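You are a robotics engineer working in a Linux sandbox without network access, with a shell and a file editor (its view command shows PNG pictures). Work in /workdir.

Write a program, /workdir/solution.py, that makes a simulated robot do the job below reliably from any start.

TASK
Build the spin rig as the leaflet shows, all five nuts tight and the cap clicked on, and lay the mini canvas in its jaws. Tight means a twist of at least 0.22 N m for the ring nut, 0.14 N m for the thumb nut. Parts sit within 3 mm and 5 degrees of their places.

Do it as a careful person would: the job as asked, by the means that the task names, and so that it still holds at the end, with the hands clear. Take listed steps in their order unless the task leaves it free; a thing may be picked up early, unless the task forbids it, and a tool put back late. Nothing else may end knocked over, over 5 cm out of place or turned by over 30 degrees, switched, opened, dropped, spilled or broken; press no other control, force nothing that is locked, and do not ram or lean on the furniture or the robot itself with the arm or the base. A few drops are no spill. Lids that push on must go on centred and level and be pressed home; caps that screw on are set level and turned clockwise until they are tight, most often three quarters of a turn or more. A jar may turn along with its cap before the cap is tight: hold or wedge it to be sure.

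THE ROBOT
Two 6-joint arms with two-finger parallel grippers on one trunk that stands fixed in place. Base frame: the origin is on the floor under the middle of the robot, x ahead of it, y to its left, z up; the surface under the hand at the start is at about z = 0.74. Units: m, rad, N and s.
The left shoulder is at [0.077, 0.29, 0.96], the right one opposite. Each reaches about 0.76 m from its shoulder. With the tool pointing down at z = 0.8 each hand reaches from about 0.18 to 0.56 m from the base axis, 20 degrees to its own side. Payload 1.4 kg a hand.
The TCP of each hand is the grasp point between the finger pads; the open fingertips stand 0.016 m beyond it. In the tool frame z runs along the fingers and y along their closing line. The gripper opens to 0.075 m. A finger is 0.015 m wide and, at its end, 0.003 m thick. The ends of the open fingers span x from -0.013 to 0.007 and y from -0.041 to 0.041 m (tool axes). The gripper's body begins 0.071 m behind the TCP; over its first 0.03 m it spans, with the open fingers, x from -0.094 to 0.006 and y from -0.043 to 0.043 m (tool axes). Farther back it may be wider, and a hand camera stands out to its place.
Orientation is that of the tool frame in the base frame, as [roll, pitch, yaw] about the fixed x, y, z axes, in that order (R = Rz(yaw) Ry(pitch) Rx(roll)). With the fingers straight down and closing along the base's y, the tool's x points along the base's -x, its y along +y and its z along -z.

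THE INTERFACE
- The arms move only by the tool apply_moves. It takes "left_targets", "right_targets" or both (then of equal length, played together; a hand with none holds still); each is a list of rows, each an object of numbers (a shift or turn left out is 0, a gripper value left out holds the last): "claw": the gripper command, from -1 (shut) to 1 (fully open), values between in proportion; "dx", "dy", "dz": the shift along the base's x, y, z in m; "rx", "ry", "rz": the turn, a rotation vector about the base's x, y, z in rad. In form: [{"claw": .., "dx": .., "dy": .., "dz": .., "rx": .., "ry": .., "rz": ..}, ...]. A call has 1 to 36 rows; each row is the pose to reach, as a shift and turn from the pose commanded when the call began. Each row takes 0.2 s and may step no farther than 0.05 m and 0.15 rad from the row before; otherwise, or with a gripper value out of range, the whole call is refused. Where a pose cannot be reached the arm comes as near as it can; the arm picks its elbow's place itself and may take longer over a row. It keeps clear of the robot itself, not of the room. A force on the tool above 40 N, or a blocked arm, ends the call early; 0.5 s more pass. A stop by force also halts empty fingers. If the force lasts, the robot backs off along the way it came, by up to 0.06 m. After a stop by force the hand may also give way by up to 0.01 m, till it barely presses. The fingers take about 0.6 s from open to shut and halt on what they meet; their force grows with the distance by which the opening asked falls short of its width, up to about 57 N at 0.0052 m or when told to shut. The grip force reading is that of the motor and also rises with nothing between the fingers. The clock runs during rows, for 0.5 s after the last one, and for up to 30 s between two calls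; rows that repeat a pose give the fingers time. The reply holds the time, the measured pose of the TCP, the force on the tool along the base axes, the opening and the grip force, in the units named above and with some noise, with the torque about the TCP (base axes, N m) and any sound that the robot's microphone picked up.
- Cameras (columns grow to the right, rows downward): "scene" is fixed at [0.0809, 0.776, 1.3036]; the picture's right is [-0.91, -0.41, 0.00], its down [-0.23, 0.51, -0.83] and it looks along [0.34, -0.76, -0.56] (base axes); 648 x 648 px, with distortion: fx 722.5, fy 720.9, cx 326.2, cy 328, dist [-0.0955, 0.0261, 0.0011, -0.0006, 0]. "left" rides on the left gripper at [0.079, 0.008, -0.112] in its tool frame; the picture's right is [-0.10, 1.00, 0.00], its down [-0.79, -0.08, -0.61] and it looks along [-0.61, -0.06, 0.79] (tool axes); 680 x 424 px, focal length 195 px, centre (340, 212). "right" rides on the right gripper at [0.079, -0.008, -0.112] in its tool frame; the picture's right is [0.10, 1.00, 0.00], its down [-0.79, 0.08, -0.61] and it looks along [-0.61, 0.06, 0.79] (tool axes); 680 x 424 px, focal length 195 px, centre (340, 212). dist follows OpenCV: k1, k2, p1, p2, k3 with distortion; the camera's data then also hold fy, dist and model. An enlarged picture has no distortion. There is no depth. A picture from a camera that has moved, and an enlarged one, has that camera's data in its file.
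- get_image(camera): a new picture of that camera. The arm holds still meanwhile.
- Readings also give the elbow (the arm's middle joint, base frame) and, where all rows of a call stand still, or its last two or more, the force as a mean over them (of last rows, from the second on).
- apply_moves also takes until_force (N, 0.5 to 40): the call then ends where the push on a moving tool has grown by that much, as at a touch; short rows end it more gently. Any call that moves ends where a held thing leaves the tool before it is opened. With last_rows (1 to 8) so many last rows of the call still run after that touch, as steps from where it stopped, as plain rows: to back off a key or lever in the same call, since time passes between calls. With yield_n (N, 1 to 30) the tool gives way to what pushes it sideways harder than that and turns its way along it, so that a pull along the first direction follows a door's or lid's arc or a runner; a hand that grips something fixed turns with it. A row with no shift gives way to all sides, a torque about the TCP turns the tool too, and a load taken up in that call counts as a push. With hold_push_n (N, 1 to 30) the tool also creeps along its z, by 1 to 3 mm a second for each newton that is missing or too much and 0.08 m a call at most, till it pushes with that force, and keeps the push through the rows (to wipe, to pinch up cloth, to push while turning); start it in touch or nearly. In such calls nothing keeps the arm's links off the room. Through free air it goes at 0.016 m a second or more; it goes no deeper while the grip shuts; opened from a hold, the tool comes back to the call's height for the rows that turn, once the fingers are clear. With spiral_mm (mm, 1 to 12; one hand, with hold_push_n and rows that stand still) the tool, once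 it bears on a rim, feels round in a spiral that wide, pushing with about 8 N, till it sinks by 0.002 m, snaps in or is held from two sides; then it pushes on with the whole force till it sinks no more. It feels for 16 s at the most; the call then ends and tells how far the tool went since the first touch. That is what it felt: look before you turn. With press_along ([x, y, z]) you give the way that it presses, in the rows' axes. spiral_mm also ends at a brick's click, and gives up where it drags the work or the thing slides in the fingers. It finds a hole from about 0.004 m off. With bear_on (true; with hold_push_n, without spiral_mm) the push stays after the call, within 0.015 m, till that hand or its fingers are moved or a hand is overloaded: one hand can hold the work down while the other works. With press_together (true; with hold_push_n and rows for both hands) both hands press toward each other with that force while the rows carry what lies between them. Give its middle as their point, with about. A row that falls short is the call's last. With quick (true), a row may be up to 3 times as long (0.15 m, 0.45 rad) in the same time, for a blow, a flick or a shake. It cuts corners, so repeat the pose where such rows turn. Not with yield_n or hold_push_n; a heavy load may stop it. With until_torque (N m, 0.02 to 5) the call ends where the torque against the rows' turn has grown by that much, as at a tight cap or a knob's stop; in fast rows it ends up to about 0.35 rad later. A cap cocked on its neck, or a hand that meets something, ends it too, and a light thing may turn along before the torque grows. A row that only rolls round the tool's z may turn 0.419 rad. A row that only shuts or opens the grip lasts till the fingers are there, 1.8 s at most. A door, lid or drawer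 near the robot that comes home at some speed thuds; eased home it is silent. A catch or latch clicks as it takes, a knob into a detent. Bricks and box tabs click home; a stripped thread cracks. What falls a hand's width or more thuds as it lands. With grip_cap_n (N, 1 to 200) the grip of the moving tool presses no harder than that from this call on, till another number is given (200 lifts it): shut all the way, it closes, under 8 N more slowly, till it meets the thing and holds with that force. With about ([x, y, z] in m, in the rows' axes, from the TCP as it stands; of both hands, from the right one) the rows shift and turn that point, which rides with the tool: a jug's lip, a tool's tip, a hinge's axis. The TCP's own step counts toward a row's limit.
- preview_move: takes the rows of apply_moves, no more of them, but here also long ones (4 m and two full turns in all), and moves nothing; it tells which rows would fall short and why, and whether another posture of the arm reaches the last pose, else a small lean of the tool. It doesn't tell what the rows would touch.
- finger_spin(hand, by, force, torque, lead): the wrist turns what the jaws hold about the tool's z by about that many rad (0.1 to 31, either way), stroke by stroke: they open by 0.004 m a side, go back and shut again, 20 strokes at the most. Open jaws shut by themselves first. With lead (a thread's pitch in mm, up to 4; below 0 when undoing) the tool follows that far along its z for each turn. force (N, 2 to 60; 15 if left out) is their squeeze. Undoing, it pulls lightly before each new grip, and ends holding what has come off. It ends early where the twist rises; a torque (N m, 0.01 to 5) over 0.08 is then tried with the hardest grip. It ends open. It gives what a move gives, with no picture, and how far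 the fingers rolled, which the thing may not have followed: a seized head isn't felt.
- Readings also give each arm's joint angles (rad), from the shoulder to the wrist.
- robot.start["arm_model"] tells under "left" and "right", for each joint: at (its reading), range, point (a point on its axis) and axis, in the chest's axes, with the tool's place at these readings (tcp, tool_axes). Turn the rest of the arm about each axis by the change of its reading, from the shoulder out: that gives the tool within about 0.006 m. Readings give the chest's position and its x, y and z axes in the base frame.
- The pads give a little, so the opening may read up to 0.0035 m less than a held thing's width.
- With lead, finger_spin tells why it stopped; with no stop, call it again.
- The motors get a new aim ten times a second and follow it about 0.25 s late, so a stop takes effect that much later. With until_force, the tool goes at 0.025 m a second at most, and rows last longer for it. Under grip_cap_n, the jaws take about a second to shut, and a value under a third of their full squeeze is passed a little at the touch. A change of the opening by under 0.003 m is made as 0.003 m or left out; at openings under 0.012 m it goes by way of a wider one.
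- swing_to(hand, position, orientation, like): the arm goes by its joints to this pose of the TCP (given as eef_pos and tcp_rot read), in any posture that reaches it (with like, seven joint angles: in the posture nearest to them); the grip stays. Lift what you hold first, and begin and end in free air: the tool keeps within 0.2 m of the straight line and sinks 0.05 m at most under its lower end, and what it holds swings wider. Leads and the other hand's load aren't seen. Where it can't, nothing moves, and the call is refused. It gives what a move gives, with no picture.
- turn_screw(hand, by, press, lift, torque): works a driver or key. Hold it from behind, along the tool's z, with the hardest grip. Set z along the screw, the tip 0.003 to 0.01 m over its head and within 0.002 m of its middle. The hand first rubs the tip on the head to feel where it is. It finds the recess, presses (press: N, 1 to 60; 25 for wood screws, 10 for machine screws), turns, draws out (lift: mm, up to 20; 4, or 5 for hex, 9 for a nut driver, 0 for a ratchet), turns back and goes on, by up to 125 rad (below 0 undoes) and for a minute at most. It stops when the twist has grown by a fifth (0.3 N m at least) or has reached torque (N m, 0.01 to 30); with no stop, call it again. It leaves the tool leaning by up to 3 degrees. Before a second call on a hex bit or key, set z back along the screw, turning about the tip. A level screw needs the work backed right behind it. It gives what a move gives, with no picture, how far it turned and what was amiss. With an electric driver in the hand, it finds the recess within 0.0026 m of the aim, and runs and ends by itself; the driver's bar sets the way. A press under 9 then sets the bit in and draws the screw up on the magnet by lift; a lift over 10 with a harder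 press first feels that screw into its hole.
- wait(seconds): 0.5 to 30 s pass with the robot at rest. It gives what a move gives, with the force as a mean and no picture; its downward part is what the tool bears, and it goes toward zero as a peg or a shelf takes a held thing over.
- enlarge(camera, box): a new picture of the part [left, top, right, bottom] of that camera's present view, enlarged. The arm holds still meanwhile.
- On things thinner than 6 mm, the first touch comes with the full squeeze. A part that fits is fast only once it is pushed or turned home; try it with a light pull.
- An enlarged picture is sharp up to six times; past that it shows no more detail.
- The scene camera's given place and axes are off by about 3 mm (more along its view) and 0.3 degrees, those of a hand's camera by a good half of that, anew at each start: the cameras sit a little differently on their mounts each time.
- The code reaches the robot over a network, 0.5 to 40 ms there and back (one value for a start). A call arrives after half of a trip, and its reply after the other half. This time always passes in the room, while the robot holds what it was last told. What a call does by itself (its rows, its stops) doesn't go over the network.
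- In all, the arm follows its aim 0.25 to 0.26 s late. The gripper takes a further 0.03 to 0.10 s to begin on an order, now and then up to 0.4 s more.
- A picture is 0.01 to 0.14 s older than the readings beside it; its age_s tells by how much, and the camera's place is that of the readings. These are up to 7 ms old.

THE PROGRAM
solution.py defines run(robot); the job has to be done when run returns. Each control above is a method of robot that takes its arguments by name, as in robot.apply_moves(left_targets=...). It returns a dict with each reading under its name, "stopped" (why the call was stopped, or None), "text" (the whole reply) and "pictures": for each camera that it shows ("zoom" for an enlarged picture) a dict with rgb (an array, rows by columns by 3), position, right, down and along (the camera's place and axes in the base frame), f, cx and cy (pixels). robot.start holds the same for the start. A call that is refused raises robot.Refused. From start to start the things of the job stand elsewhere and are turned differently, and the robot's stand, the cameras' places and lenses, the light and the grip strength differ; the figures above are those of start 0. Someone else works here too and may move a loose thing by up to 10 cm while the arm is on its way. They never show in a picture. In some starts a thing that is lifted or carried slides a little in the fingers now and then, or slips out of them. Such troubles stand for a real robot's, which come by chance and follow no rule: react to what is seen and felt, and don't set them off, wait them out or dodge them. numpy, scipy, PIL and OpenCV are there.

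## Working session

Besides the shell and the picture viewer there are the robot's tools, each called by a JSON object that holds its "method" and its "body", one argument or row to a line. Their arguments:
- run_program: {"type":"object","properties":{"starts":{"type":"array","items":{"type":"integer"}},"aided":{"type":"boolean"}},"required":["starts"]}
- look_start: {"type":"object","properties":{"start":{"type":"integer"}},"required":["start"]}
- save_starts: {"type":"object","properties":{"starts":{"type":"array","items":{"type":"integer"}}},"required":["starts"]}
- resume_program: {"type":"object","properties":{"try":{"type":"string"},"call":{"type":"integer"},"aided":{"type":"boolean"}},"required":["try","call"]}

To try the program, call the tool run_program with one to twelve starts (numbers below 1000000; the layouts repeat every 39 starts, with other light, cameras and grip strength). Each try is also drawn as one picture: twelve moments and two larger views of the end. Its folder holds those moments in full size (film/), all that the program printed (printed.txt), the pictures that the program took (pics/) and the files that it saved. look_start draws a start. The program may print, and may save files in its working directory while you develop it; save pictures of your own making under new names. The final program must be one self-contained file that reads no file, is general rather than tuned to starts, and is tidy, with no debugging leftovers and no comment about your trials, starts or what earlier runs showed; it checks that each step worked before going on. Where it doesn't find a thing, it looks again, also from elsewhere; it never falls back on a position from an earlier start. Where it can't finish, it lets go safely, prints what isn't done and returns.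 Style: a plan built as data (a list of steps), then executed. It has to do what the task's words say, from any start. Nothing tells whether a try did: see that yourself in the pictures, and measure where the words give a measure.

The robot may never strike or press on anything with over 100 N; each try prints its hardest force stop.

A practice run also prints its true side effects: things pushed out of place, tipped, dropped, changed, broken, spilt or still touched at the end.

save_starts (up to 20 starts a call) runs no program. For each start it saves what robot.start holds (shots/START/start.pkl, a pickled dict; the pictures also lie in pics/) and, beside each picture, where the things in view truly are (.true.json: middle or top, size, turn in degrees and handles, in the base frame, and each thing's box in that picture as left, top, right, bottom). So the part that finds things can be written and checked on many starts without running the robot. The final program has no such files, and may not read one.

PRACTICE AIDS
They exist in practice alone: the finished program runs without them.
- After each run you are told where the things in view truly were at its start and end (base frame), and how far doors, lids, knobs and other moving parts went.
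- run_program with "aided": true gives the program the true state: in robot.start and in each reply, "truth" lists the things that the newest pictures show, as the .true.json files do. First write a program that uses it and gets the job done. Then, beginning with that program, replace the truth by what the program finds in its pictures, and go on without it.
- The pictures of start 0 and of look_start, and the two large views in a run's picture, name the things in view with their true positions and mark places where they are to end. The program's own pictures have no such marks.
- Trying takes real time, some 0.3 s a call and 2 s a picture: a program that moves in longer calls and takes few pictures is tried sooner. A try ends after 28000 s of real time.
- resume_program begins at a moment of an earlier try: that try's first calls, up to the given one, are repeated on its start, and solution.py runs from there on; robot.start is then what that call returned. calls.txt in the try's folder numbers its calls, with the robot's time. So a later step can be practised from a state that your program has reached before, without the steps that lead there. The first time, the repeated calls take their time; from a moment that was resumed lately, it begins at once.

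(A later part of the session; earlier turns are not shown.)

{"method": "run_program", "body": {
  "starts": [1,7,40,41,43,46,6,8,5,4],
  "aided": true
}}

```text
start 1: the program ran to its end; ended at 480 s after 151 calls; force stops 0; side effects: none; picture: runs/057_start1/film.png
truly, at the start (base frame, m): round rig base middle [0.328, 0.177, 0.786], turned 98.0 degrees; bearing washer middle [0.278, -0.048, 0.754], turned 111.0 degrees; bearing washer middle [0.316, -0.143, 0.754], turned 112.0 degrees; ball cage middle [0.297, -0.097, 0.755], turned 105.0 degrees; splash sleeve middle [0.538, -0.116, 0.757], turned -134.0 degrees; bronze bush middle [0.573, -0.175, 0.759], turned 167.0 degrees; rig hub middle [0.399, -0.119, 0.76], turned 37.0 degrees; lower cross bar middle [0.277, 0.338, 0.753], turned -152.0 degrees; upper cross bar middle [0.243, 0.446, 0.753], turned 15.0 degrees; wide clamp washer middle [0.327, -0.198, 0.754], turned 105.0 degrees; canvas jaw middle [0.533, 0.097, 0.76], turned 116.0 degrees; canvas jaw middle [0.343, 0.028, 0.76], turned 32.0 degrees; canvas jaw middle [0.526, 0.008, 0.76], turned -160.0 degrees; canvas jaw middle [0.433, 0.026, 0.76], turned 149.0 degrees; mini canvas middle [0.496, 0.558, 0.795], turned -75.0 degrees; ring nut middle [0.483, 0.211, 0.746], turned -67.0 degrees
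truly, at the end (base frame, m): round rig base middle [0.328, 0.177, 0.786], turned 98.0 degrees; bearing washer middle [0.278, -0.048, 0.754], turned 111.0 degrees; bearing washer middle [0.316, -0.143, 0.754], turned 112.0 degrees; ball cage middle [0.297, -0.097, 0.755], turned 105.0 degrees; splash sleeve middle [0.538, -0.116, 0.757], turned -134.0 degrees; bronze bush middle [0.573, -0.175, 0.759], turned 167.0 degrees; rig hub middle [0.399, -0.119, 0.76], turned 37.0 degrees; lower cross bar middle [0.277, 0.338, 0.753], turned -152.0 degrees; upper cross bar middle [0.243, 0.446, 0.753], turned 15.0 degrees; wide clamp washer middle [0.327, -0.198, 0.754], turned 105.0 degrees; canvas jaw middle [0.533, 0.097, 0.76], turned 116.0 degrees; canvas jaw middle [0.343, 0.028, 0.76], turned 32.0 degrees; canvas jaw middle [0.526, 0.008, 0.76], turned -160.0 degrees; canvas jaw middle [0.433, 0.026, 0.76], turned 149.0 degrees; mini canvas middle [0.496, 0.558, 0.795], turned -75.0 degrees; ring nut middle [0.483, 0.211, 0.746], turned -67.0 degrees
slip on (jaw): the jaw cannot be brought to its seat
slip on (jaw): the jaw cannot be brought to its seat
slip on (jaw): the jaw cannot be brought to its seat
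slip on (jaw): the jaw cannot be brought to its seat
slip on (jaw): the jaw cannot be brought to its seat
slip on (jaw): the jaw cannot be brought to its seat
slip on (jaw): the jaw cannot be brought to its seat

start 7: the program ran to its end; ended at 494 s after 158 calls; force stops 0; side effects: none; picture: runs/057_start7/film.png
truly, at the start (base frame, m): round rig base middle [0.34, 0.021, 0.786], turned -167.0 degrees; bearing washer middle [0.215, -0.188, 0.754], turned 82.0 degrees; bearing washer middle [0.211, -0.291, 0.754], turned 87.0 degrees; ball cage middle [0.201, -0.241, 0.755], turned 85.0 degrees; splash sleeve middle [0.288, -0.185, 0.757], turned -175.0 degrees; bronze bush middle [0.412, -0.204, 0.759], turned 62.0 degrees; rig hub middle [0.56, -0.318, 0.76], turned 179.0 degrees; lower cross bar middle [0.336, 0.196, 0.753], turned -3.0 degrees; upper cross bar middle [0.371, 0.284, 0.753], turned 6.0 degrees; wide clamp washer middle [0.208, -0.344, 0.754], turned 87.0 degrees; canvas jaw middle [0.353, -0.269, 0.76], turned 63.0 degrees; canvas jaw middle [0.324, -0.366, 0.76], turned -111.0 degrees; canvas jaw middle [0.491, -0.053, 0.76], turned 25.0 degrees; canvas jaw middle [0.436, -0.331, 0.76], turned -158.0 degrees; mini canvas middle [0.604, 0.288, 0.795], turned -130.0 degrees; ring nut middle [0.356, -0.15, 0.746], turned 160.0 degrees
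truly, at the end (base frame, m): round rig base middle [0.34, 0.021, 0.786], turned -167.0 degrees; bearing washer middle [0.215, -0.188, 0.754], turned 82.0 degrees; bearing washer middle [0.211, -0.291, 0.754], turned 87.0 degrees; ball cage middle [0.201, -0.241, 0.755], turned 85.0 degrees; splash sleeve middle [0.288, -0.185, 0.757], turned -175.0 degrees; bronze bush middle [0.412, -0.204, 0.759], turned 62.0 degrees; rig hub middle [0.56, -0.318, 0.76], turned 179.0 degrees; lower cross bar middle [0.336, 0.196, 0.753], turned -3.0 degrees; upper cross bar middle [0.371, 0.284, 0.753], turned 6.0 degrees; wide clamp washer middle [0.208, -0.344, 0.754], turned 87.0 degrees; canvas jaw middle [0.353, -0.269, 0.76], turned 63.0 degrees; canvas jaw middle [0.324, -0.366, 0.76], turned -111.0 degrees; canvas jaw middle [0.491, -0.053, 0.76], turned 25.0 degrees; canvas jaw middle [0.436, -0.331, 0.76], turned -158.0 degrees; mini canvas middle [0.604, 0.288, 0.795], turned -130.0 degrees; ring nut middle [0.356, -0.15, 0.746], turned 160.0 degrees
slip on (jaw): the jaw cannot be brought to its seat
slip on (jaw): the jaw cannot be brought to its seat
slip on (jaw): the jaw cannot be brought to its seat
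slip on (jaw): the jaw cannot be brought to its seat
slip on (jaw): the jaw cannot be brought to its seat
slip on (jaw): the jaw cannot be brought to its seat
slip on (jaw): the jaw cannot be brought to its seat
slip on (jaw): the jaw cannot be brought to its seat
Not done: slip on (jaw); only; screw on (thumb nut)

start 40: the program ran to its end; ended at 93 s after 56 calls; force stops 0; side effects: spin bush is still touched; picture: runs/057_start40/film.png
truly, at the start (base frame, m): round rig base middle [0.328, 0.177, 0.786], turned 98.0 degrees; bearing washer middle [0.278, -0.048, 0.754], turned 111.0 degrees; bearing washer middle [0.316, -0.143, 0.754], turned 112.0 degrees; ball cage middle [0.297, -0.097, 0.755], turned 105.0 degrees; splash sleeve middle [0.538, -0.116, 0.757], turned -134.0 degrees; bronze bush middle [0.573, -0.175, 0.759], turned 167.0 degrees; rig hub middle [0.399, -0.119, 0.76], turned 37.0 degrees; lower cross bar middle [0.277, 0.338, 0.753], turned -152.0 degrees; upper cross bar middle [0.243, 0.446, 0.753], turned 15.0 degrees; wide clamp washer middle [0.327, -0.198, 0.754], turned 105.0 degrees; canvas jaw middle [0.533, 0.097, 0.76], turned 116.0 degrees; canvas jaw middle [0.343, 0.028, 0.76], turned 32.0 degrees; canvas jaw middle [0.526, 0.008, 0.76], turned -160.0 degrees; canvas jaw middle [0.433, 0.026, 0.76], turned 149.0 degrees; mini canvas middle [0.496, 0.558, 0.795], turned -75.0 degrees; ring nut middle [0.483, 0.211, 0.746], turned -67.0 degrees
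truly, at the end (base frame, m): round rig base middle [0.328, 0.177, 0.786], turned 98.0 degrees; bearing washer middle [0.278, -0.048, 0.754], turned 111.0 degrees; bearing washer middle [0.316, -0.143, 0.754], turned 112.0 degrees; ball cage middle [0.297, -0.097, 0.755], turned 105.0 degrees; splash sleeve middle [0.538, -0.116, 0.757], turned -134.0 degrees; bronze bush middle [0.237, 0.031, 0.817], turned -175.0 degrees; rig hub middle [0.399, -0.119, 0.76], turned 37.0 degrees; lower cross bar middle [0.277, 0.338, 0.753], turned -152.0 degrees; upper cross bar middle [0.243, 0.446, 0.753], turned 15.0 degrees; wide clamp washer middle [0.327, -0.198, 0.754], turned 105.0 degrees; canvas jaw middle [0.533, 0.097, 0.76], turned 116.0 degrees; canvas jaw middle [0.343, 0.028, 0.76], turned 32.0 degrees; canvas jaw middle [0.526, 0.008, 0.76], turned -160.0 degrees; canvas jaw middle [0.433, 0.026, 0.76], turned 149.0 degrees; mini canvas middle [0.496, 0.558, 0.795], turned -75.0 degrees; ring nut middle [0.483, 0.211, 0.746], turned -67.0 degrees
act: the right arm was stopped on its way
act: it found no way there; nothing moved
act: it found no way there; nothing moved
act: it found no way there; nothing moved
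act: it found no way there; nothing moved
act: it found no way there; nothing moved
act: it found no way there; nothing moved
act: it found no way there; nothing moved
stand back: it found no way there; nothing moved
stand back: it found no way there; nothing moved
stand back: it found no way there; nothing moved
stand back: it found no way there; nothing moved
stand back: it found no way there; nothing moved
stand back: it found no way there; nothing moved
stand back: it found no way there; nothing moved
stand back: it found no way there; nothing moved
Not done: act; slip on (bush); act; slip on (jaw)

start 41: the program ran to its end; ended at 473 s after 148 calls; force stops 0; side effects: none; picture: runs/057_start41/film.png
truly, at the start (base frame, m): round rig base middle [0.438, 0.122, 0.786], turned 3.0 degrees; bearing washer middle [0.362, -0.128, 0.754], turned 105.0 degrees; bearing washer middle [0.389, -0.231, 0.754], turned 105.0 degrees; ball cage middle [0.381, -0.176, 0.755], turned 114.0 degrees; splash sleeve middle [0.415, -0.064, 0.757], turned 102.0 degrees; bronze bush middle [0.491, -0.064, 0.759], turned 63.0 degrees; rig hub middle [0.489, -0.23, 0.76], turned 169.0 degrees; lower cross bar middle [0.379, 0.291, 0.753], turned 16.0 degrees; upper cross bar middle [0.316, 0.347, 0.753], turned 13.0 degrees; wide clamp washer middle [0.403, -0.282, 0.754], turned 105.0 degrees; canvas jaw middle [0.606, -0.084, 0.76], turned -168.0 degrees; canvas jaw middle [0.325, -0.032, 0.76], turned -43.0 degrees; canvas jaw middle [0.653, -0.158, 0.76], turned 101.0 degrees; canvas jaw middle [0.498, -0.017, 0.76], turned 18.0 degrees; mini canvas middle [0.584, 0.458, 0.795], turned -53.0 degrees; ring nut middle [0.662, -0.242, 0.746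], turned 58.0 degrees
truly, at the end (base frame, m): round rig base middle [0.438, 0.122, 0.786], turned 3.0 degrees; bearing washer middle [0.362, -0.128, 0.754], turned 105.0 degrees; bearing washer middle [0.389, -0.231, 0.754], turned 105.0 degrees; ball cage middle [0.381, -0.176, 0.755], turned 114.0 degrees; splash sleeve middle [0.415, -0.064, 0.757], turned 102.0 degrees; bronze bush middle [0.491, -0.064, 0.759], turned 63.0 degrees; rig hub middle [0.489, -0.23, 0.76], turned 169.0 degrees; lower cross bar middle [0.379, 0.291, 0.753], turned 16.0 degrees; upper cross bar middle [0.316, 0.347, 0.753], turned 13.0 degrees; wide clamp washer middle [0.403, -0.282, 0.754], turned 105.0 degrees; canvas jaw middle [0.606, -0.084, 0.76], turned -168.0 degrees; canvas jaw middle [0.325, -0.032, 0.76], turned -43.0 degrees; canvas jaw middle [0.653, -0.158, 0.76], turned 101.0 degrees; canvas jaw middle [0.498, -0.017, 0.76], turned 18.0 degrees; mini canvas middle [0.584, 0.458, 0.795], turned -53.0 degrees; ring nut middle [0.662, -0.242, 0.746], turned 58.0 degrees
act: the jaw cannot be brought to its seat
act: the jaw cannot be brought to its seat
act: the jaw cannot be brought to its seat
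act: the jaw cannot be brought to its seat
act: the jaw cannot be brought to its seat
act: the jaw cannot be brought to its seat
act: the jaw cannot be brought to its seat

start 43: the program ran to its end; ended at 362 s after 178 calls; force stops 0; side effects: none; picture: runs/057_start43/film.png
truly, at the start (base frame, m): round rig base middle [0.411, -0.052, 0.786], turned 15.0 degrees; bearing washer middle [0.382, -0.279, 0.754], turned 105.0 degrees; bearing washer middle [0.399, -0.378, 0.754], turned 103.0 degrees; ball cage middle [0.386, -0.331, 0.755], turned 100.0 degrees; splash sleeve middle [0.581, 0.027, 0.757], turned 53.0 degrees; bronze bush middle [0.651, -0.416, 0.759], turned -170.0 degrees; rig hub middle [0.543, -0.416, 0.76], turned -95.0 degrees; lower cross bar middle [0.371, 0.261, 0.753], turned -173.0 degrees; upper cross bar middle [0.363, 0.158, 0.753], turned 11.0 degrees; wide clamp washer middle [0.409, -0.432, 0.754], turned 103.0 degrees; canvas jaw middle [0.487, -0.237, 0.76], turned 91.0 degrees; canvas jaw middle [0.493, -0.322, 0.76], turned 146.0 degrees; canvas jaw middle [0.496, -0.149, 0.76], turned 19.0 degrees; canvas jaw middle [0.557, -0.242, 0.76], turned -34.0 degrees; mini canvas middle [0.615, 0.288, 0.795], turned -69.0 degrees; ring nut middle [0.619, -0.137, 0.746], turned 101.0 degrees
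truly, at the end (base frame, m): round rig base middle [0.411, -0.052, 0.786], turned 15.0 degrees; bearing washer middle [0.382, -0.279, 0.754], turned 105.0 degrees; bearing washer middle [0.399, -0.378, 0.754], turned 103.0 degrees; ball cage middle [0.411, -0.052, 0.773], turned 157.0 degrees; splash sleeve middle [0.581, 0.027, 0.757], turned 53.0 degrees; bronze bush middle [0.651, -0.416, 0.759], turned -170.0 degrees; rig hub middle [0.411, -0.053, 0.796], turned -1.0 degrees; lower cross bar middle [0.371, 0.261, 0.753], turned -173.0 degrees; upper cross bar middle [0.363, 0.158, 0.753], turned 11.0 degrees; wide clamp washer middle [0.409, -0.432, 0.754], turned 103.0 degrees; canvas jaw middle [0.487, -0.237, 0.76], turned 91.0 degrees; canvas jaw middle [0.493, -0.322, 0.76], turned 146.0 degrees; canvas jaw middle [0.496, -0.149, 0.76], turned 19.0 degrees; canvas jaw middle [0.557, -0.242, 0.76], turned -34.0 degrees; mini canvas middle [0.615, 0.288, 0.795], turned -69.0 degrees; ring nut middle [0.619, -0.137, 0.746], turned 101.0 degrees
The spin rig is built and the canvas lies in its jaws.

start 46: the program ran to its end; ended at 312 s after 185 calls; force stops 0; side effects: none; picture: runs/057_start46/film.png
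truly, at the start (base frame, m): round rig base middle [0.34, 0.021, 0.786], turned -167.0 degrees; bearing washer middle [0.215, -0.188, 0.754], turned 82.0 degrees; bearing washer middle [0.211, -0.291, 0.754], turned 87.0 degrees; ball cage middle [0.201, -0.241, 0.755], turned 85.0 degrees; splash sleeve middle [0.288, -0.185, 0.757], turned -175.0 degrees; bronze bush middle [0.412, -0.204, 0.759], turned 62.0 degrees; rig hub middle [0.56, -0.318, 0.76], turned 179.0 degrees; lower cross bar middle [0.336, 0.196, 0.753], turned -3.0 degrees; upper cross bar middle [0.371, 0.284, 0.753], turned 6.0 degrees; wide clamp washer middle [0.208, -0.344, 0.754], turned 87.0 degrees; canvas jaw middle [0.353, -0.269, 0.76], turned 63.0 degrees; canvas jaw middle [0.324, -0.366, 0.76], turned -111.0 degrees; canvas jaw middle [0.491, -0.053, 0.76], turned 25.0 degrees; canvas jaw middle [0.436, -0.331, 0.76], turned -158.0 degrees; mini canvas middle [0.604, 0.288, 0.795], turned -130.0 degrees; ring nut middle [0.356, -0.15, 0.746], turned 160.0 degrees
truly, at the end (base frame, m): round rig base middle [0.34, 0.021, 0.786], turned -167.0 degrees; bearing washer middle [0.215, -0.188, 0.754], turned 82.0 degrees; bearing washer middle [0.211, -0.291, 0.754], turned 87.0 degrees; ball cage middle [0.201, -0.241, 0.755], turned 85.0 degrees; splash sleeve middle [0.339, 0.021, 0.768], turned 169.0 degrees; bronze bush middle [0.412, -0.204, 0.759], turned 62.0 degrees; rig hub middle [0.56, -0.318, 0.76], turned 179.0 degrees; lower cross bar middle [0.336, 0.196, 0.753], turned -3.0 degrees; upper cross bar middle [0.371, 0.284, 0.753], turned 6.0 degrees; wide clamp washer middle [0.208, -0.344, 0.754], turned 87.0 degrees; canvas jaw middle [0.353, -0.269, 0.76],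 turned 63.0 degrees; canvas jaw middle [0.324, -0.366, 0.76], turned -111.0 degrees; canvas jaw middle [0.491, -0.053, 0.76], turned 25.0 degrees; canvas jaw middle [0.436, -0.331, 0.76], turned -158.0 degrees; mini canvas middle [0.604, 0.288, 0.795], turned -130.0 degrees; ring nut middle [0.356, -0.15, 0.746], turned 160.0 degrees
act: the right arm was stopped on its way
act: the left arm was stopped on its way
act: the left arm was stopped on its way
act: the left arm was stopped on its way
The spin rig is built and the canvas lies in its jaws.

start 6: the program ran to its end; ended at 162 s after 84 calls; force stops 0; side effects: none; picture: runs/057_start6/film.png
truly, at the start (base frame, m): round rig base middle [0.288, 0.151, 0.786], turned -165.0 degrees; bearing washer middle [0.236, -0.055, 0.753], turned 108.0 degrees; bearing washer middle [0.253, -0.164, 0.754], turned 99.0 degrees; ball cage middle [0.239, -0.109, 0.754], turned 101.0 degrees; splash sleeve middle [0.347, 0.014, 0.757], turned -102.0 degrees; bronze bush middle [0.407, 0.143, 0.759], turned -108.0 degrees; rig hub middle [0.35, -0.094, 0.76], turned 118.0 degrees; lower cross bar middle [0.246, 0.341, 0.753], turned 9.0 degrees; upper cross bar middle [0.281, 0.402, 0.753], turned -170.0 degrees; wide clamp washer middle [0.275, -0.217, 0.754], turned 101.0 degrees; canvas jaw middle [0.478, 0.255, 0.76], turned 138.0 degrees; canvas jaw middle [0.525, -0.063, 0.76], turned 9.0 degrees; canvas jaw middle [0.438, -0.012, 0.76], turned 69.0 degrees; canvas jaw middle [0.555, -0.189, 0.76], turned 20.0 degrees; mini canvas middle [0.479, 0.518, 0.795], turned -42.0 degrees; ring nut middle [0.438, -0.085, 0.746], turned -54.0 degrees
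truly, at the end (base frame, m): round rig base middle [0.317, 0.175, 0.786], turned -164.0 degrees; bearing washer middle [0.236, -0.055, 0.753], turned 108.0 degrees; bearing washer middle [0.253, -0.164, 0.754], turned 99.0 degrees; ball cage middle [0.239, -0.109, 0.754], turned 101.0 degrees; splash sleeve middle [0.347, 0.014, 0.757], turned -102.0 degrees; bronze bush middle [0.407, 0.143, 0.759], turned -108.0 degrees; rig hub middle [0.35, -0.094, 0.76], turned 118.0 degrees; lower cross bar middle [0.246, 0.341, 0.753], turned 9.0 degrees; upper cross bar middle [0.281, 0.402, 0.753], turned -170.0 degrees; wide clamp washer middle [0.275, -0.217, 0.754], turned 101.0 degrees; canvas jaw middle [0.478, 0.255, 0.76], turned 138.0 degrees; canvas jaw middle [0.525, -0.063, 0.76], turned 9.0 degrees; canvas jaw middle [0.438, -0.012, 0.76], turned 69.0 degrees; canvas jaw middle [0.555, -0.189, 0.76], turned 20.0 degrees; mini canvas middle [0.479, 0.518, 0.795], turned -42.0 degrees; ring nut middle [0.438, -0.085, 0.746], turned -54.0 degrees
The spin rig is built and the canvas lies in its jaws.

start 8: the program ran to its end; ended at 143 s after 73 calls; force stops 0; side effects: none; picture: runs/057_start8/film.png
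truly, at the start (base frame, m): round rig base middle [0.413, 0.106, 0.786], turned 95.0 degrees; bearing washer middle [0.309, -0.11, 0.754], turned 109.0 degrees; bearing washer middle [0.329, -0.209, 0.754], turned 100.0 degrees; ball cage middle [0.319, -0.159, 0.755], turned 96.0 degrees; splash sleeve middle [0.504, -0.241, 0.757], turned -124.0 degrees; bronze bush middle [0.428, -0.193, 0.759], turned -14.0 degrees; rig hub middle [0.538, -0.049, 0.76], turned 113.0 degrees; lower cross bar middle [0.331, 0.297, 0.753], turned 12.0 degrees; upper cross bar middle [0.402, 0.365, 0.753], turned 9.0 degrees; wide clamp washer middle [0.337, -0.264, 0.754], turned 98.0 degrees; canvas jaw middle [0.296, 0.045, 0.76], turned -100.0 degrees; canvas jaw middle [0.531, -0.135, 0.76], turned 63.0 degrees; canvas jaw middle [0.617, -0.203, 0.76], turned -123.0 degrees; canvas jaw middle [0.448, -0.084, 0.76], turned -32.0 degrees; mini canvas middle [0.607, 0.452, 0.795], turned -101.0 degrees; ring nut middle [0.546, 0.179, 0.746], turned -53.0 degrees
truly, at the end (base frame, m): round rig base middle [0.413, 0.106, 0.786], turned 95.0 degrees; bearing washer middle [0.309, -0.11, 0.754], turned 109.0 degrees; bearing washer middle [0.329, -0.209, 0.754], turned 100.0 degrees; ball cage middle [0.319, -0.159, 0.755], turned 96.0 degrees; splash sleeve middle [0.504, -0.241, 0.757], turned -124.0 degrees; bronze bush middle [0.428, -0.193, 0.759], turned -14.0 degrees; rig hub middle [0.538, -0.049, 0.76], turned 113.0 degrees; lower cross bar middle [0.331, 0.297, 0.753], turned 12.0 degrees; upper cross bar middle [0.402, 0.365, 0.753], turned 9.0 degrees; wide clamp washer middle [0.337, -0.264, 0.754], turned 98.0 degrees; canvas jaw middle [0.296, 0.045, 0.76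], turned -100.0 degrees; canvas jaw middle [0.531, -0.135, 0.76], turned 63.0 degrees; canvas jaw middle [0.617, -0.203, 0.76], turned -123.0 degrees; canvas jaw middle [0.448, -0.084, 0.76], turned -32.0 degrees; mini canvas middle [0.607, 0.452, 0.795], turned -101.0 degrees; ring nut middle [0.546, 0.179, 0.746], turned -53.0 degrees
The spin rig is built and the canvas lies in its jaws.

start 5: the program ran to its end; ended at 144 s after 76 calls; force stops 0; side effects: none; picture: runs/057_start5/film.png
truly, at the start (base frame, m): round rig base middle [0.451, -0.124, 0.786], turned -106.0 degrees; bearing washer middle [0.227, -0.21, 0.754], turned 80.0 degrees; bearing washer middle [0.204, -0.312, 0.754], turned 68.0 degrees; ball cage middle [0.218, -0.262, 0.755], turned 80.0 degrees; splash sleeve middle [0.299, -0.246, 0.757], turned -115.0 degrees; bronze bush middle [0.545, -0.424, 0.759], turned 49.0 degrees; rig hub middle [0.333, -0.34, 0.76], turned -95.0 degrees; lower cross bar middle [0.438, 0.151, 0.753], turned -8.0 degrees; upper cross bar middle [0.415, 0.243, 0.753], turned -11.0 degrees; wide clamp washer middle [0.199, -0.366, 0.754], turned 80.0 degrees; canvas jaw middle [0.384, -0.241, 0.76], turned 16.0 degrees; canvas jaw middle [0.433, -0.351, 0.76], turned 2.0 degrees; canvas jaw middle [0.47, -0.439, 0.76], turned -10.0 degrees; canvas jaw middle [0.341, -0.433, 0.76], turned 77.0 degrees; mini canvas middle [0.624, 0.224, 0.795], turned -84.0 degrees; ring nut middle [0.297, -0.003, 0.746], turned 112.0 degrees
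truly, at the end (base frame, m): round rig base middle [0.451, -0.124, 0.786], turned -106.0 degrees; bearing washer middle [0.227, -0.21, 0.754], turned 80.0 degrees; bearing washer middle [0.204, -0.312, 0.754], turned 68.0 degrees; ball cage middle [0.218, -0.262, 0.755], turned 80.0 degrees; splash sleeve middle [0.299, -0.246, 0.757], turned -115.0 degrees; bronze bush middle [0.545, -0.424, 0.759], turned 49.0 degrees; rig hub middle [0.333, -0.34, 0.76], turned -95.0 degrees; lower cross bar middle [0.438, 0.151, 0.753], turned -8.0 degrees; upper cross bar middle [0.415, 0.243, 0.753], turned -11.0 degrees; wide clamp washer middle [0.199, -0.366, 0.754], turned 80.0 degrees; canvas jaw middle [0.384, -0.241, 0.76], turned 16.0 degrees; canvas jaw middle [0.433, -0.351, 0.76], turned 2.0 degrees; canvas jaw middle [0.47, -0.439, 0.76], turned -10.0 degrees; canvas jaw middle [0.341, -0.433, 0.76], turned 77.0 degrees; mini canvas middle [0.624, 0.224, 0.795], turned -84.0 degrees; ring nut middle [0.297, -0.003, 0.746], turned 112.0 degrees
The spin rig is built and the canvas lies in its jaws.

start 4: the program ran to its end; ended at 130 s after 65 calls; force stops 0; side effects: none; picture: runs/057_start4/film.png
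truly, at the start (base frame, m): round rig base middle [0.411, -0.052, 0.786], turned 15.0 degrees; bearing washer middle [0.383, -0.279, 0.754], turned 105.0 degrees; bearing washer middle [0.399, -0.378, 0.754], turned 103.0 degrees; ball cage middle [0.387, -0.331, 0.755], turned 100.0 degrees; splash sleeve middle [0.581, 0.027, 0.757], turned 53.0 degrees; bronze bush middle [0.651, -0.416, 0.759], turned -170.0 degrees; rig hub middle [0.544, -0.416, 0.76], turned -95.0 degrees; lower cross bar middle [0.371, 0.262, 0.753], turned -173.0 degrees; upper cross bar middle [0.363, 0.158, 0.753], turned 11.0 degrees; wide clamp washer middle [0.409, -0.432, 0.754], turned 103.0 degrees; canvas jaw middle [0.487, -0.236, 0.76], turned 91.0 degrees; canvas jaw middle [0.493, -0.322, 0.76], turned 146.0 degrees; canvas jaw middle [0.497, -0.148, 0.76], turned 19.0 degrees; canvas jaw middle [0.557, -0.242, 0.76], turned -34.0 degrees; mini canvas middle [0.615, 0.288, 0.795], turned -69.0 degrees; ring nut middle [0.619, -0.137, 0.746], turned 101.0 degrees
truly, at the end (base frame, m): round rig base middle [0.411, -0.052, 0.786], turned 15.0 degrees; bearing washer middle [0.383, -0.279, 0.754], turned 105.0 degrees; bearing washer middle [0.399, -0.378, 0.754], turned 103.0 degrees; ball cage middle [0.387, -0.331, 0.755], turned 100.0 degrees; splash sleeve middle [0.581, 0.027, 0.757], turned 53.0 degrees; bronze bush middle [0.651, -0.416, 0.759], turned -170.0 degrees; rig hub middle [0.544, -0.416, 0.76], turned -95.0 degrees; lower cross bar middle [0.371, 0.262, 0.753], turned -173.0 degrees; upper cross bar middle [0.363, 0.158, 0.753], turned 11.0 degrees; wide clamp washer middle [0.409, -0.432, 0.754], turned 103.0 degrees; canvas jaw middle [0.487,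 -0.236, 0.76], turned 91.0 degrees; canvas jaw middle [0.493, -0.322, 0.76], turned 146.0 degrees; canvas jaw middle [0.497, -0.148, 0.76], turned 19.0 degrees; canvas jaw middle [0.557, -0.242, 0.76], turned -34.0 degrees; mini canvas middle [0.615, 0.288, 0.795], turned -69.0 degrees; ring nut middle [0.619, -0.137, 0.746], turned 101.0 degrees
The spin rig is built and the canvas lies in its jaws.
```

{"method": "run_program", "body": {
  "starts": [2,3],
  "aided": true
}}

```text
start 2: the program ran to its end; ended at 152 s after 79 calls; force stops 0; side effects: none; picture: runs/058_start2/film.png
truly, at the start (base frame, m): round rig base middle [0.438, 0.122, 0.786], turned 3.0 degrees; bearing washer middle [0.362, -0.128, 0.754], turned 105.0 degrees; bearing washer middle [0.389, -0.231, 0.754], turned 105.0 degrees; ball cage middle [0.381, -0.176, 0.755], turned 114.0 degrees; splash sleeve middle [0.415, -0.064, 0.757], turned 102.0 degrees; bronze bush middle [0.491, -0.064, 0.759], turned 63.0 degrees; rig hub middle [0.489, -0.23, 0.76], turned 169.0 degrees; lower cross bar middle [0.379, 0.291, 0.753], turned 16.0 degrees; upper cross bar middle [0.316, 0.347, 0.753], turned 13.0 degrees; wide clamp washer middle [0.403, -0.282, 0.754], turned 105.0 degrees; canvas jaw middle [0.606, -0.084, 0.76], turned -168.0 degrees; canvas jaw middle [0.325, -0.032, 0.76], turned -43.0 degrees; canvas jaw middle [0.653, -0.158, 0.76], turned 101.0 degrees; canvas jaw middle [0.498, -0.017, 0.76], turned 18.0 degrees; mini canvas middle [0.584, 0.458, 0.795], turned -53.0 degrees; ring nut middle [0.662, -0.242, 0.746], turned 58.0 degrees
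truly, at the end (base frame, m): round rig base middle [0.346, 0.15, 0.786], turned 1.0 degrees; bearing washer middle [0.362, -0.128, 0.754], turned 105.0 degrees; bearing washer middle [0.389, -0.231, 0.754], turned 105.0 degrees; ball cage middle [0.381, -0.176, 0.755], turned 114.0 degrees; splash sleeve middle [0.415, -0.064, 0.757], turned 102.0 degrees; bronze bush middle [0.491, -0.064, 0.759], turned 63.0 degrees; rig hub middle [0.489, -0.23, 0.76], turned 169.0 degrees; lower cross bar middle [0.379, 0.291, 0.753], turned 16.0 degrees; upper cross bar middle [0.316, 0.347, 0.753], turned 13.0 degrees; wide clamp washer middle [0.403, -0.282, 0.754], turned 105.0 degrees; canvas jaw middle [0.606, -0.084, 0.76], turned -168.0 degrees; canvas jaw middle [0.325, -0.032, 0.76], turned -43.0 degrees; canvas jaw middle [0.653, -0.158, 0.76], turned 101.0 degrees; canvas jaw middle [0.498, -0.017, 0.76], turned 18.0 degrees; mini canvas middle [0.584, 0.458, 0.795], turned -53.0 degrees; ring nut middle [0.662, -0.242, 0.746], turned 58.0 degrees
The spin rig is built and the canvas lies in its jaws.

start 3: the program ran to its end; ended at 197 s after 97 calls; force stops 0; side effects: none; picture: runs/058_start3/film.png
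truly, at the start (base frame, m): round rig base middle [0.354, 0.129, 0.786], turned 96.0 degrees; bearing washer middle [0.271, -0.085, 0.754], turned 102.0 degrees; bearing washer middle [0.293, -0.188, 0.754], turned 102.0 degrees; ball cage middle [0.269, -0.133, 0.754], turned 106.0 degrees; splash sleeve middle [0.514, 0.035, 0.757], turned 30.0 degrees; bronze bush middle [0.451, -0.044, 0.759], turned 99.0 degrees; rig hub middle [0.511, -0.216, 0.76], turned 16.0 degrees; lower cross bar middle [0.29, 0.318, 0.753], turned 11.0 degrees; upper cross bar middle [0.271, 0.378, 0.753], turned 12.0 degrees; wide clamp washer middle [0.304, -0.24, 0.754], turned 102.0 degrees; canvas jaw middle [0.529, -0.034, 0.76], turned 34.0 degrees; canvas jaw middle [0.373, -0.074, 0.76], turned -14.0 degrees; canvas jaw middle [0.489, 0.168, 0.76], turned 157.0 degrees; canvas jaw middle [0.527, -0.101, 0.76], turned 12.0 degrees; mini canvas middle [0.387, 0.502, 0.795], turned -63.0 degrees; ring nut middle [0.417, -0.223, 0.746], turned -129.0 degrees
truly, at the end (base frame, m): round rig base middle [0.354, 0.129, 0.786], turned 96.0 degrees; bearing washer middle [0.271, -0.085, 0.754], turned 102.0 degrees; bearing washer middle [0.293, -0.188, 0.754], turned 102.0 degrees; ball cage middle [0.269, -0.133, 0.754], turned 106.0 degrees; splash sleeve middle [0.514, 0.035, 0.757], turned 30.0 degrees; bronze bush middle [0.451, -0.044, 0.759], turned 99.0 degrees; rig hub middle [0.511, -0.216, 0.76], turned 16.0 degrees; lower cross bar middle [0.29, 0.318, 0.753], turned 11.0 degrees; upper cross bar middle [0.271, 0.378, 0.753], turned 12.0 degrees; wide clamp washer middle [0.304, -0.24, 0.754], turned 102.0 degrees; canvas jaw middle [0.529, -0.034, 0.76], turned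 34.0 degrees; canvas jaw middle [0.373, -0.074, 0.76], turned -14.0 degrees; canvas jaw middle [0.489, 0.168, 0.76], turned 157.0 degrees; canvas jaw middle [0.527, -0.101, 0.76], turned 12.0 degrees; mini canvas middle [0.387, 0.502, 0.795], turned -63.0 degrees; ring nut middle [0.417, -0.223, 0.746], turned -129.0 degrees
The spin rig is built and the canvas lies in its jaws.
```

```bash
cd /workdir; ls; ls runs 2>/dev/null | tail -20; cat /tmp/mon.txt | tail -30; wc -l src/*.py
```

```text
dev
out
pics
runs
shots
solution.py
src
src_056
start0
tools
056_start1
056_start2
056_start3
056_start4
056_start5
056_start6
056_start7
056_start8
057_start1
057_start4
057_start40
057_start41
057_start43
057_start46
057_start5
057_start6
057_start7
057_start8
058_start2
058_start3
09:05:59 931 13 860.156 262.34 0.71
09:06:19 989 13 911.064 301.776 0.81
09:06:39 1047 13 976.564 328.464 1.15
09:06:59 1006 13 929.648 299.312 1.61
09:07:19 998 13 912.668 314.828 1.93
09:07:39 984 13 919.944 322.104 1.74
09:07:59 927 13 860.02 262.18 1.53
09:08:19 930 13 860.02 262.18 1.17
09:08:39 763 10 601.572 262.18 0.84
09:09:00 578 6 316.168 260.504 0.60
09:09:20 625 5 338.828 299.32 0.71
09:09:40 616 5 338.84 299.332 0.80
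09:10:00 375 2 32.032 16.128 0.77
09:10:20 351 1 16.128 16.128 0.55
09:10:40 345 1 16.128 16.128 0.40
09:11:00 540 9 324.74 131.244 0.28
09:11:20 568 9 377.26 162.284 0.20
09:11:40 588 9 399.164 173.728 0.14
09:12:00 651 9 468.264 212.112 0.17
09:12:20 760 9 582.104 294.616 0.69
09:12:40 728 9 548.808 271.564 1.06
09:13:00 641 9 492.276 215.032 0.82
09:13:20 658 9 508.512 231.268 0.59
09:13:40 674 9 521.696 244.356 0.42
09:14:00 766 9 608.544 331.128 0.45
09:14:20 692 9 510.78 233.172 0.38
09:14:40 693 9 510.94 233.24 0.27
09:15:00 537 6 288.672 233.244 0.20
09:15:20 534 5 272.816 233.368 0.14
09:15:40 533 5 272.816 233.368 0.10
    98 src/a_head.py
   130 src/b_shape.py
   184 src/c_view.py
    86 src/d_robot.py
    80 src/e_belief.py
   219 src/f_arm.py
    97 src/g_parts.py
   166 src/h_world.py
   239 src/i_find.py
   196 src/j_move.py
   146 src/k_look.py
   145 src/l_grasp.py
   192 src/m_handle.py
   166 src/n_mount.py
    66 src/o_rotor.py
   209 src/p_fetch.py
    69 src/p_room.py
   138 src/q_screw.py
   141 src/z_plan.py
  2767 total
A stop of one hand resets the commanded pose of BOTH hands. Checkpoint 041 call 522 = ring nut tight (set right arm .command=None after restore).
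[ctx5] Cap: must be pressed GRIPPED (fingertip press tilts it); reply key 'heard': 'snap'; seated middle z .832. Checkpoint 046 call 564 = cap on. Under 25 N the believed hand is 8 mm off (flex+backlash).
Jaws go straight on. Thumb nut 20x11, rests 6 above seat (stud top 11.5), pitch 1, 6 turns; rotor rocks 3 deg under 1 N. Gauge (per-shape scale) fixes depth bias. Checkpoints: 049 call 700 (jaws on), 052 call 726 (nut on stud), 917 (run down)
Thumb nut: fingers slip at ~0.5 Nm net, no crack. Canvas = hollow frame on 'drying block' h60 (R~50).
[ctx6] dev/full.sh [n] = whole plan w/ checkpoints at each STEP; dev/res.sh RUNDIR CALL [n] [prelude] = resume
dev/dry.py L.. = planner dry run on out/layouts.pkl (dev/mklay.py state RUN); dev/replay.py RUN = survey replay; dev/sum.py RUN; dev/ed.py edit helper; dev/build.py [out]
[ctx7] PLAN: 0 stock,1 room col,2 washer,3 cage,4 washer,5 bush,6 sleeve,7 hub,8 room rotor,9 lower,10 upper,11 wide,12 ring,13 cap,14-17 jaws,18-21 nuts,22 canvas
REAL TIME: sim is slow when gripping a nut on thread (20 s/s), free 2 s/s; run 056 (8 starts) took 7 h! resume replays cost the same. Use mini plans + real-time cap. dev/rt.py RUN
```

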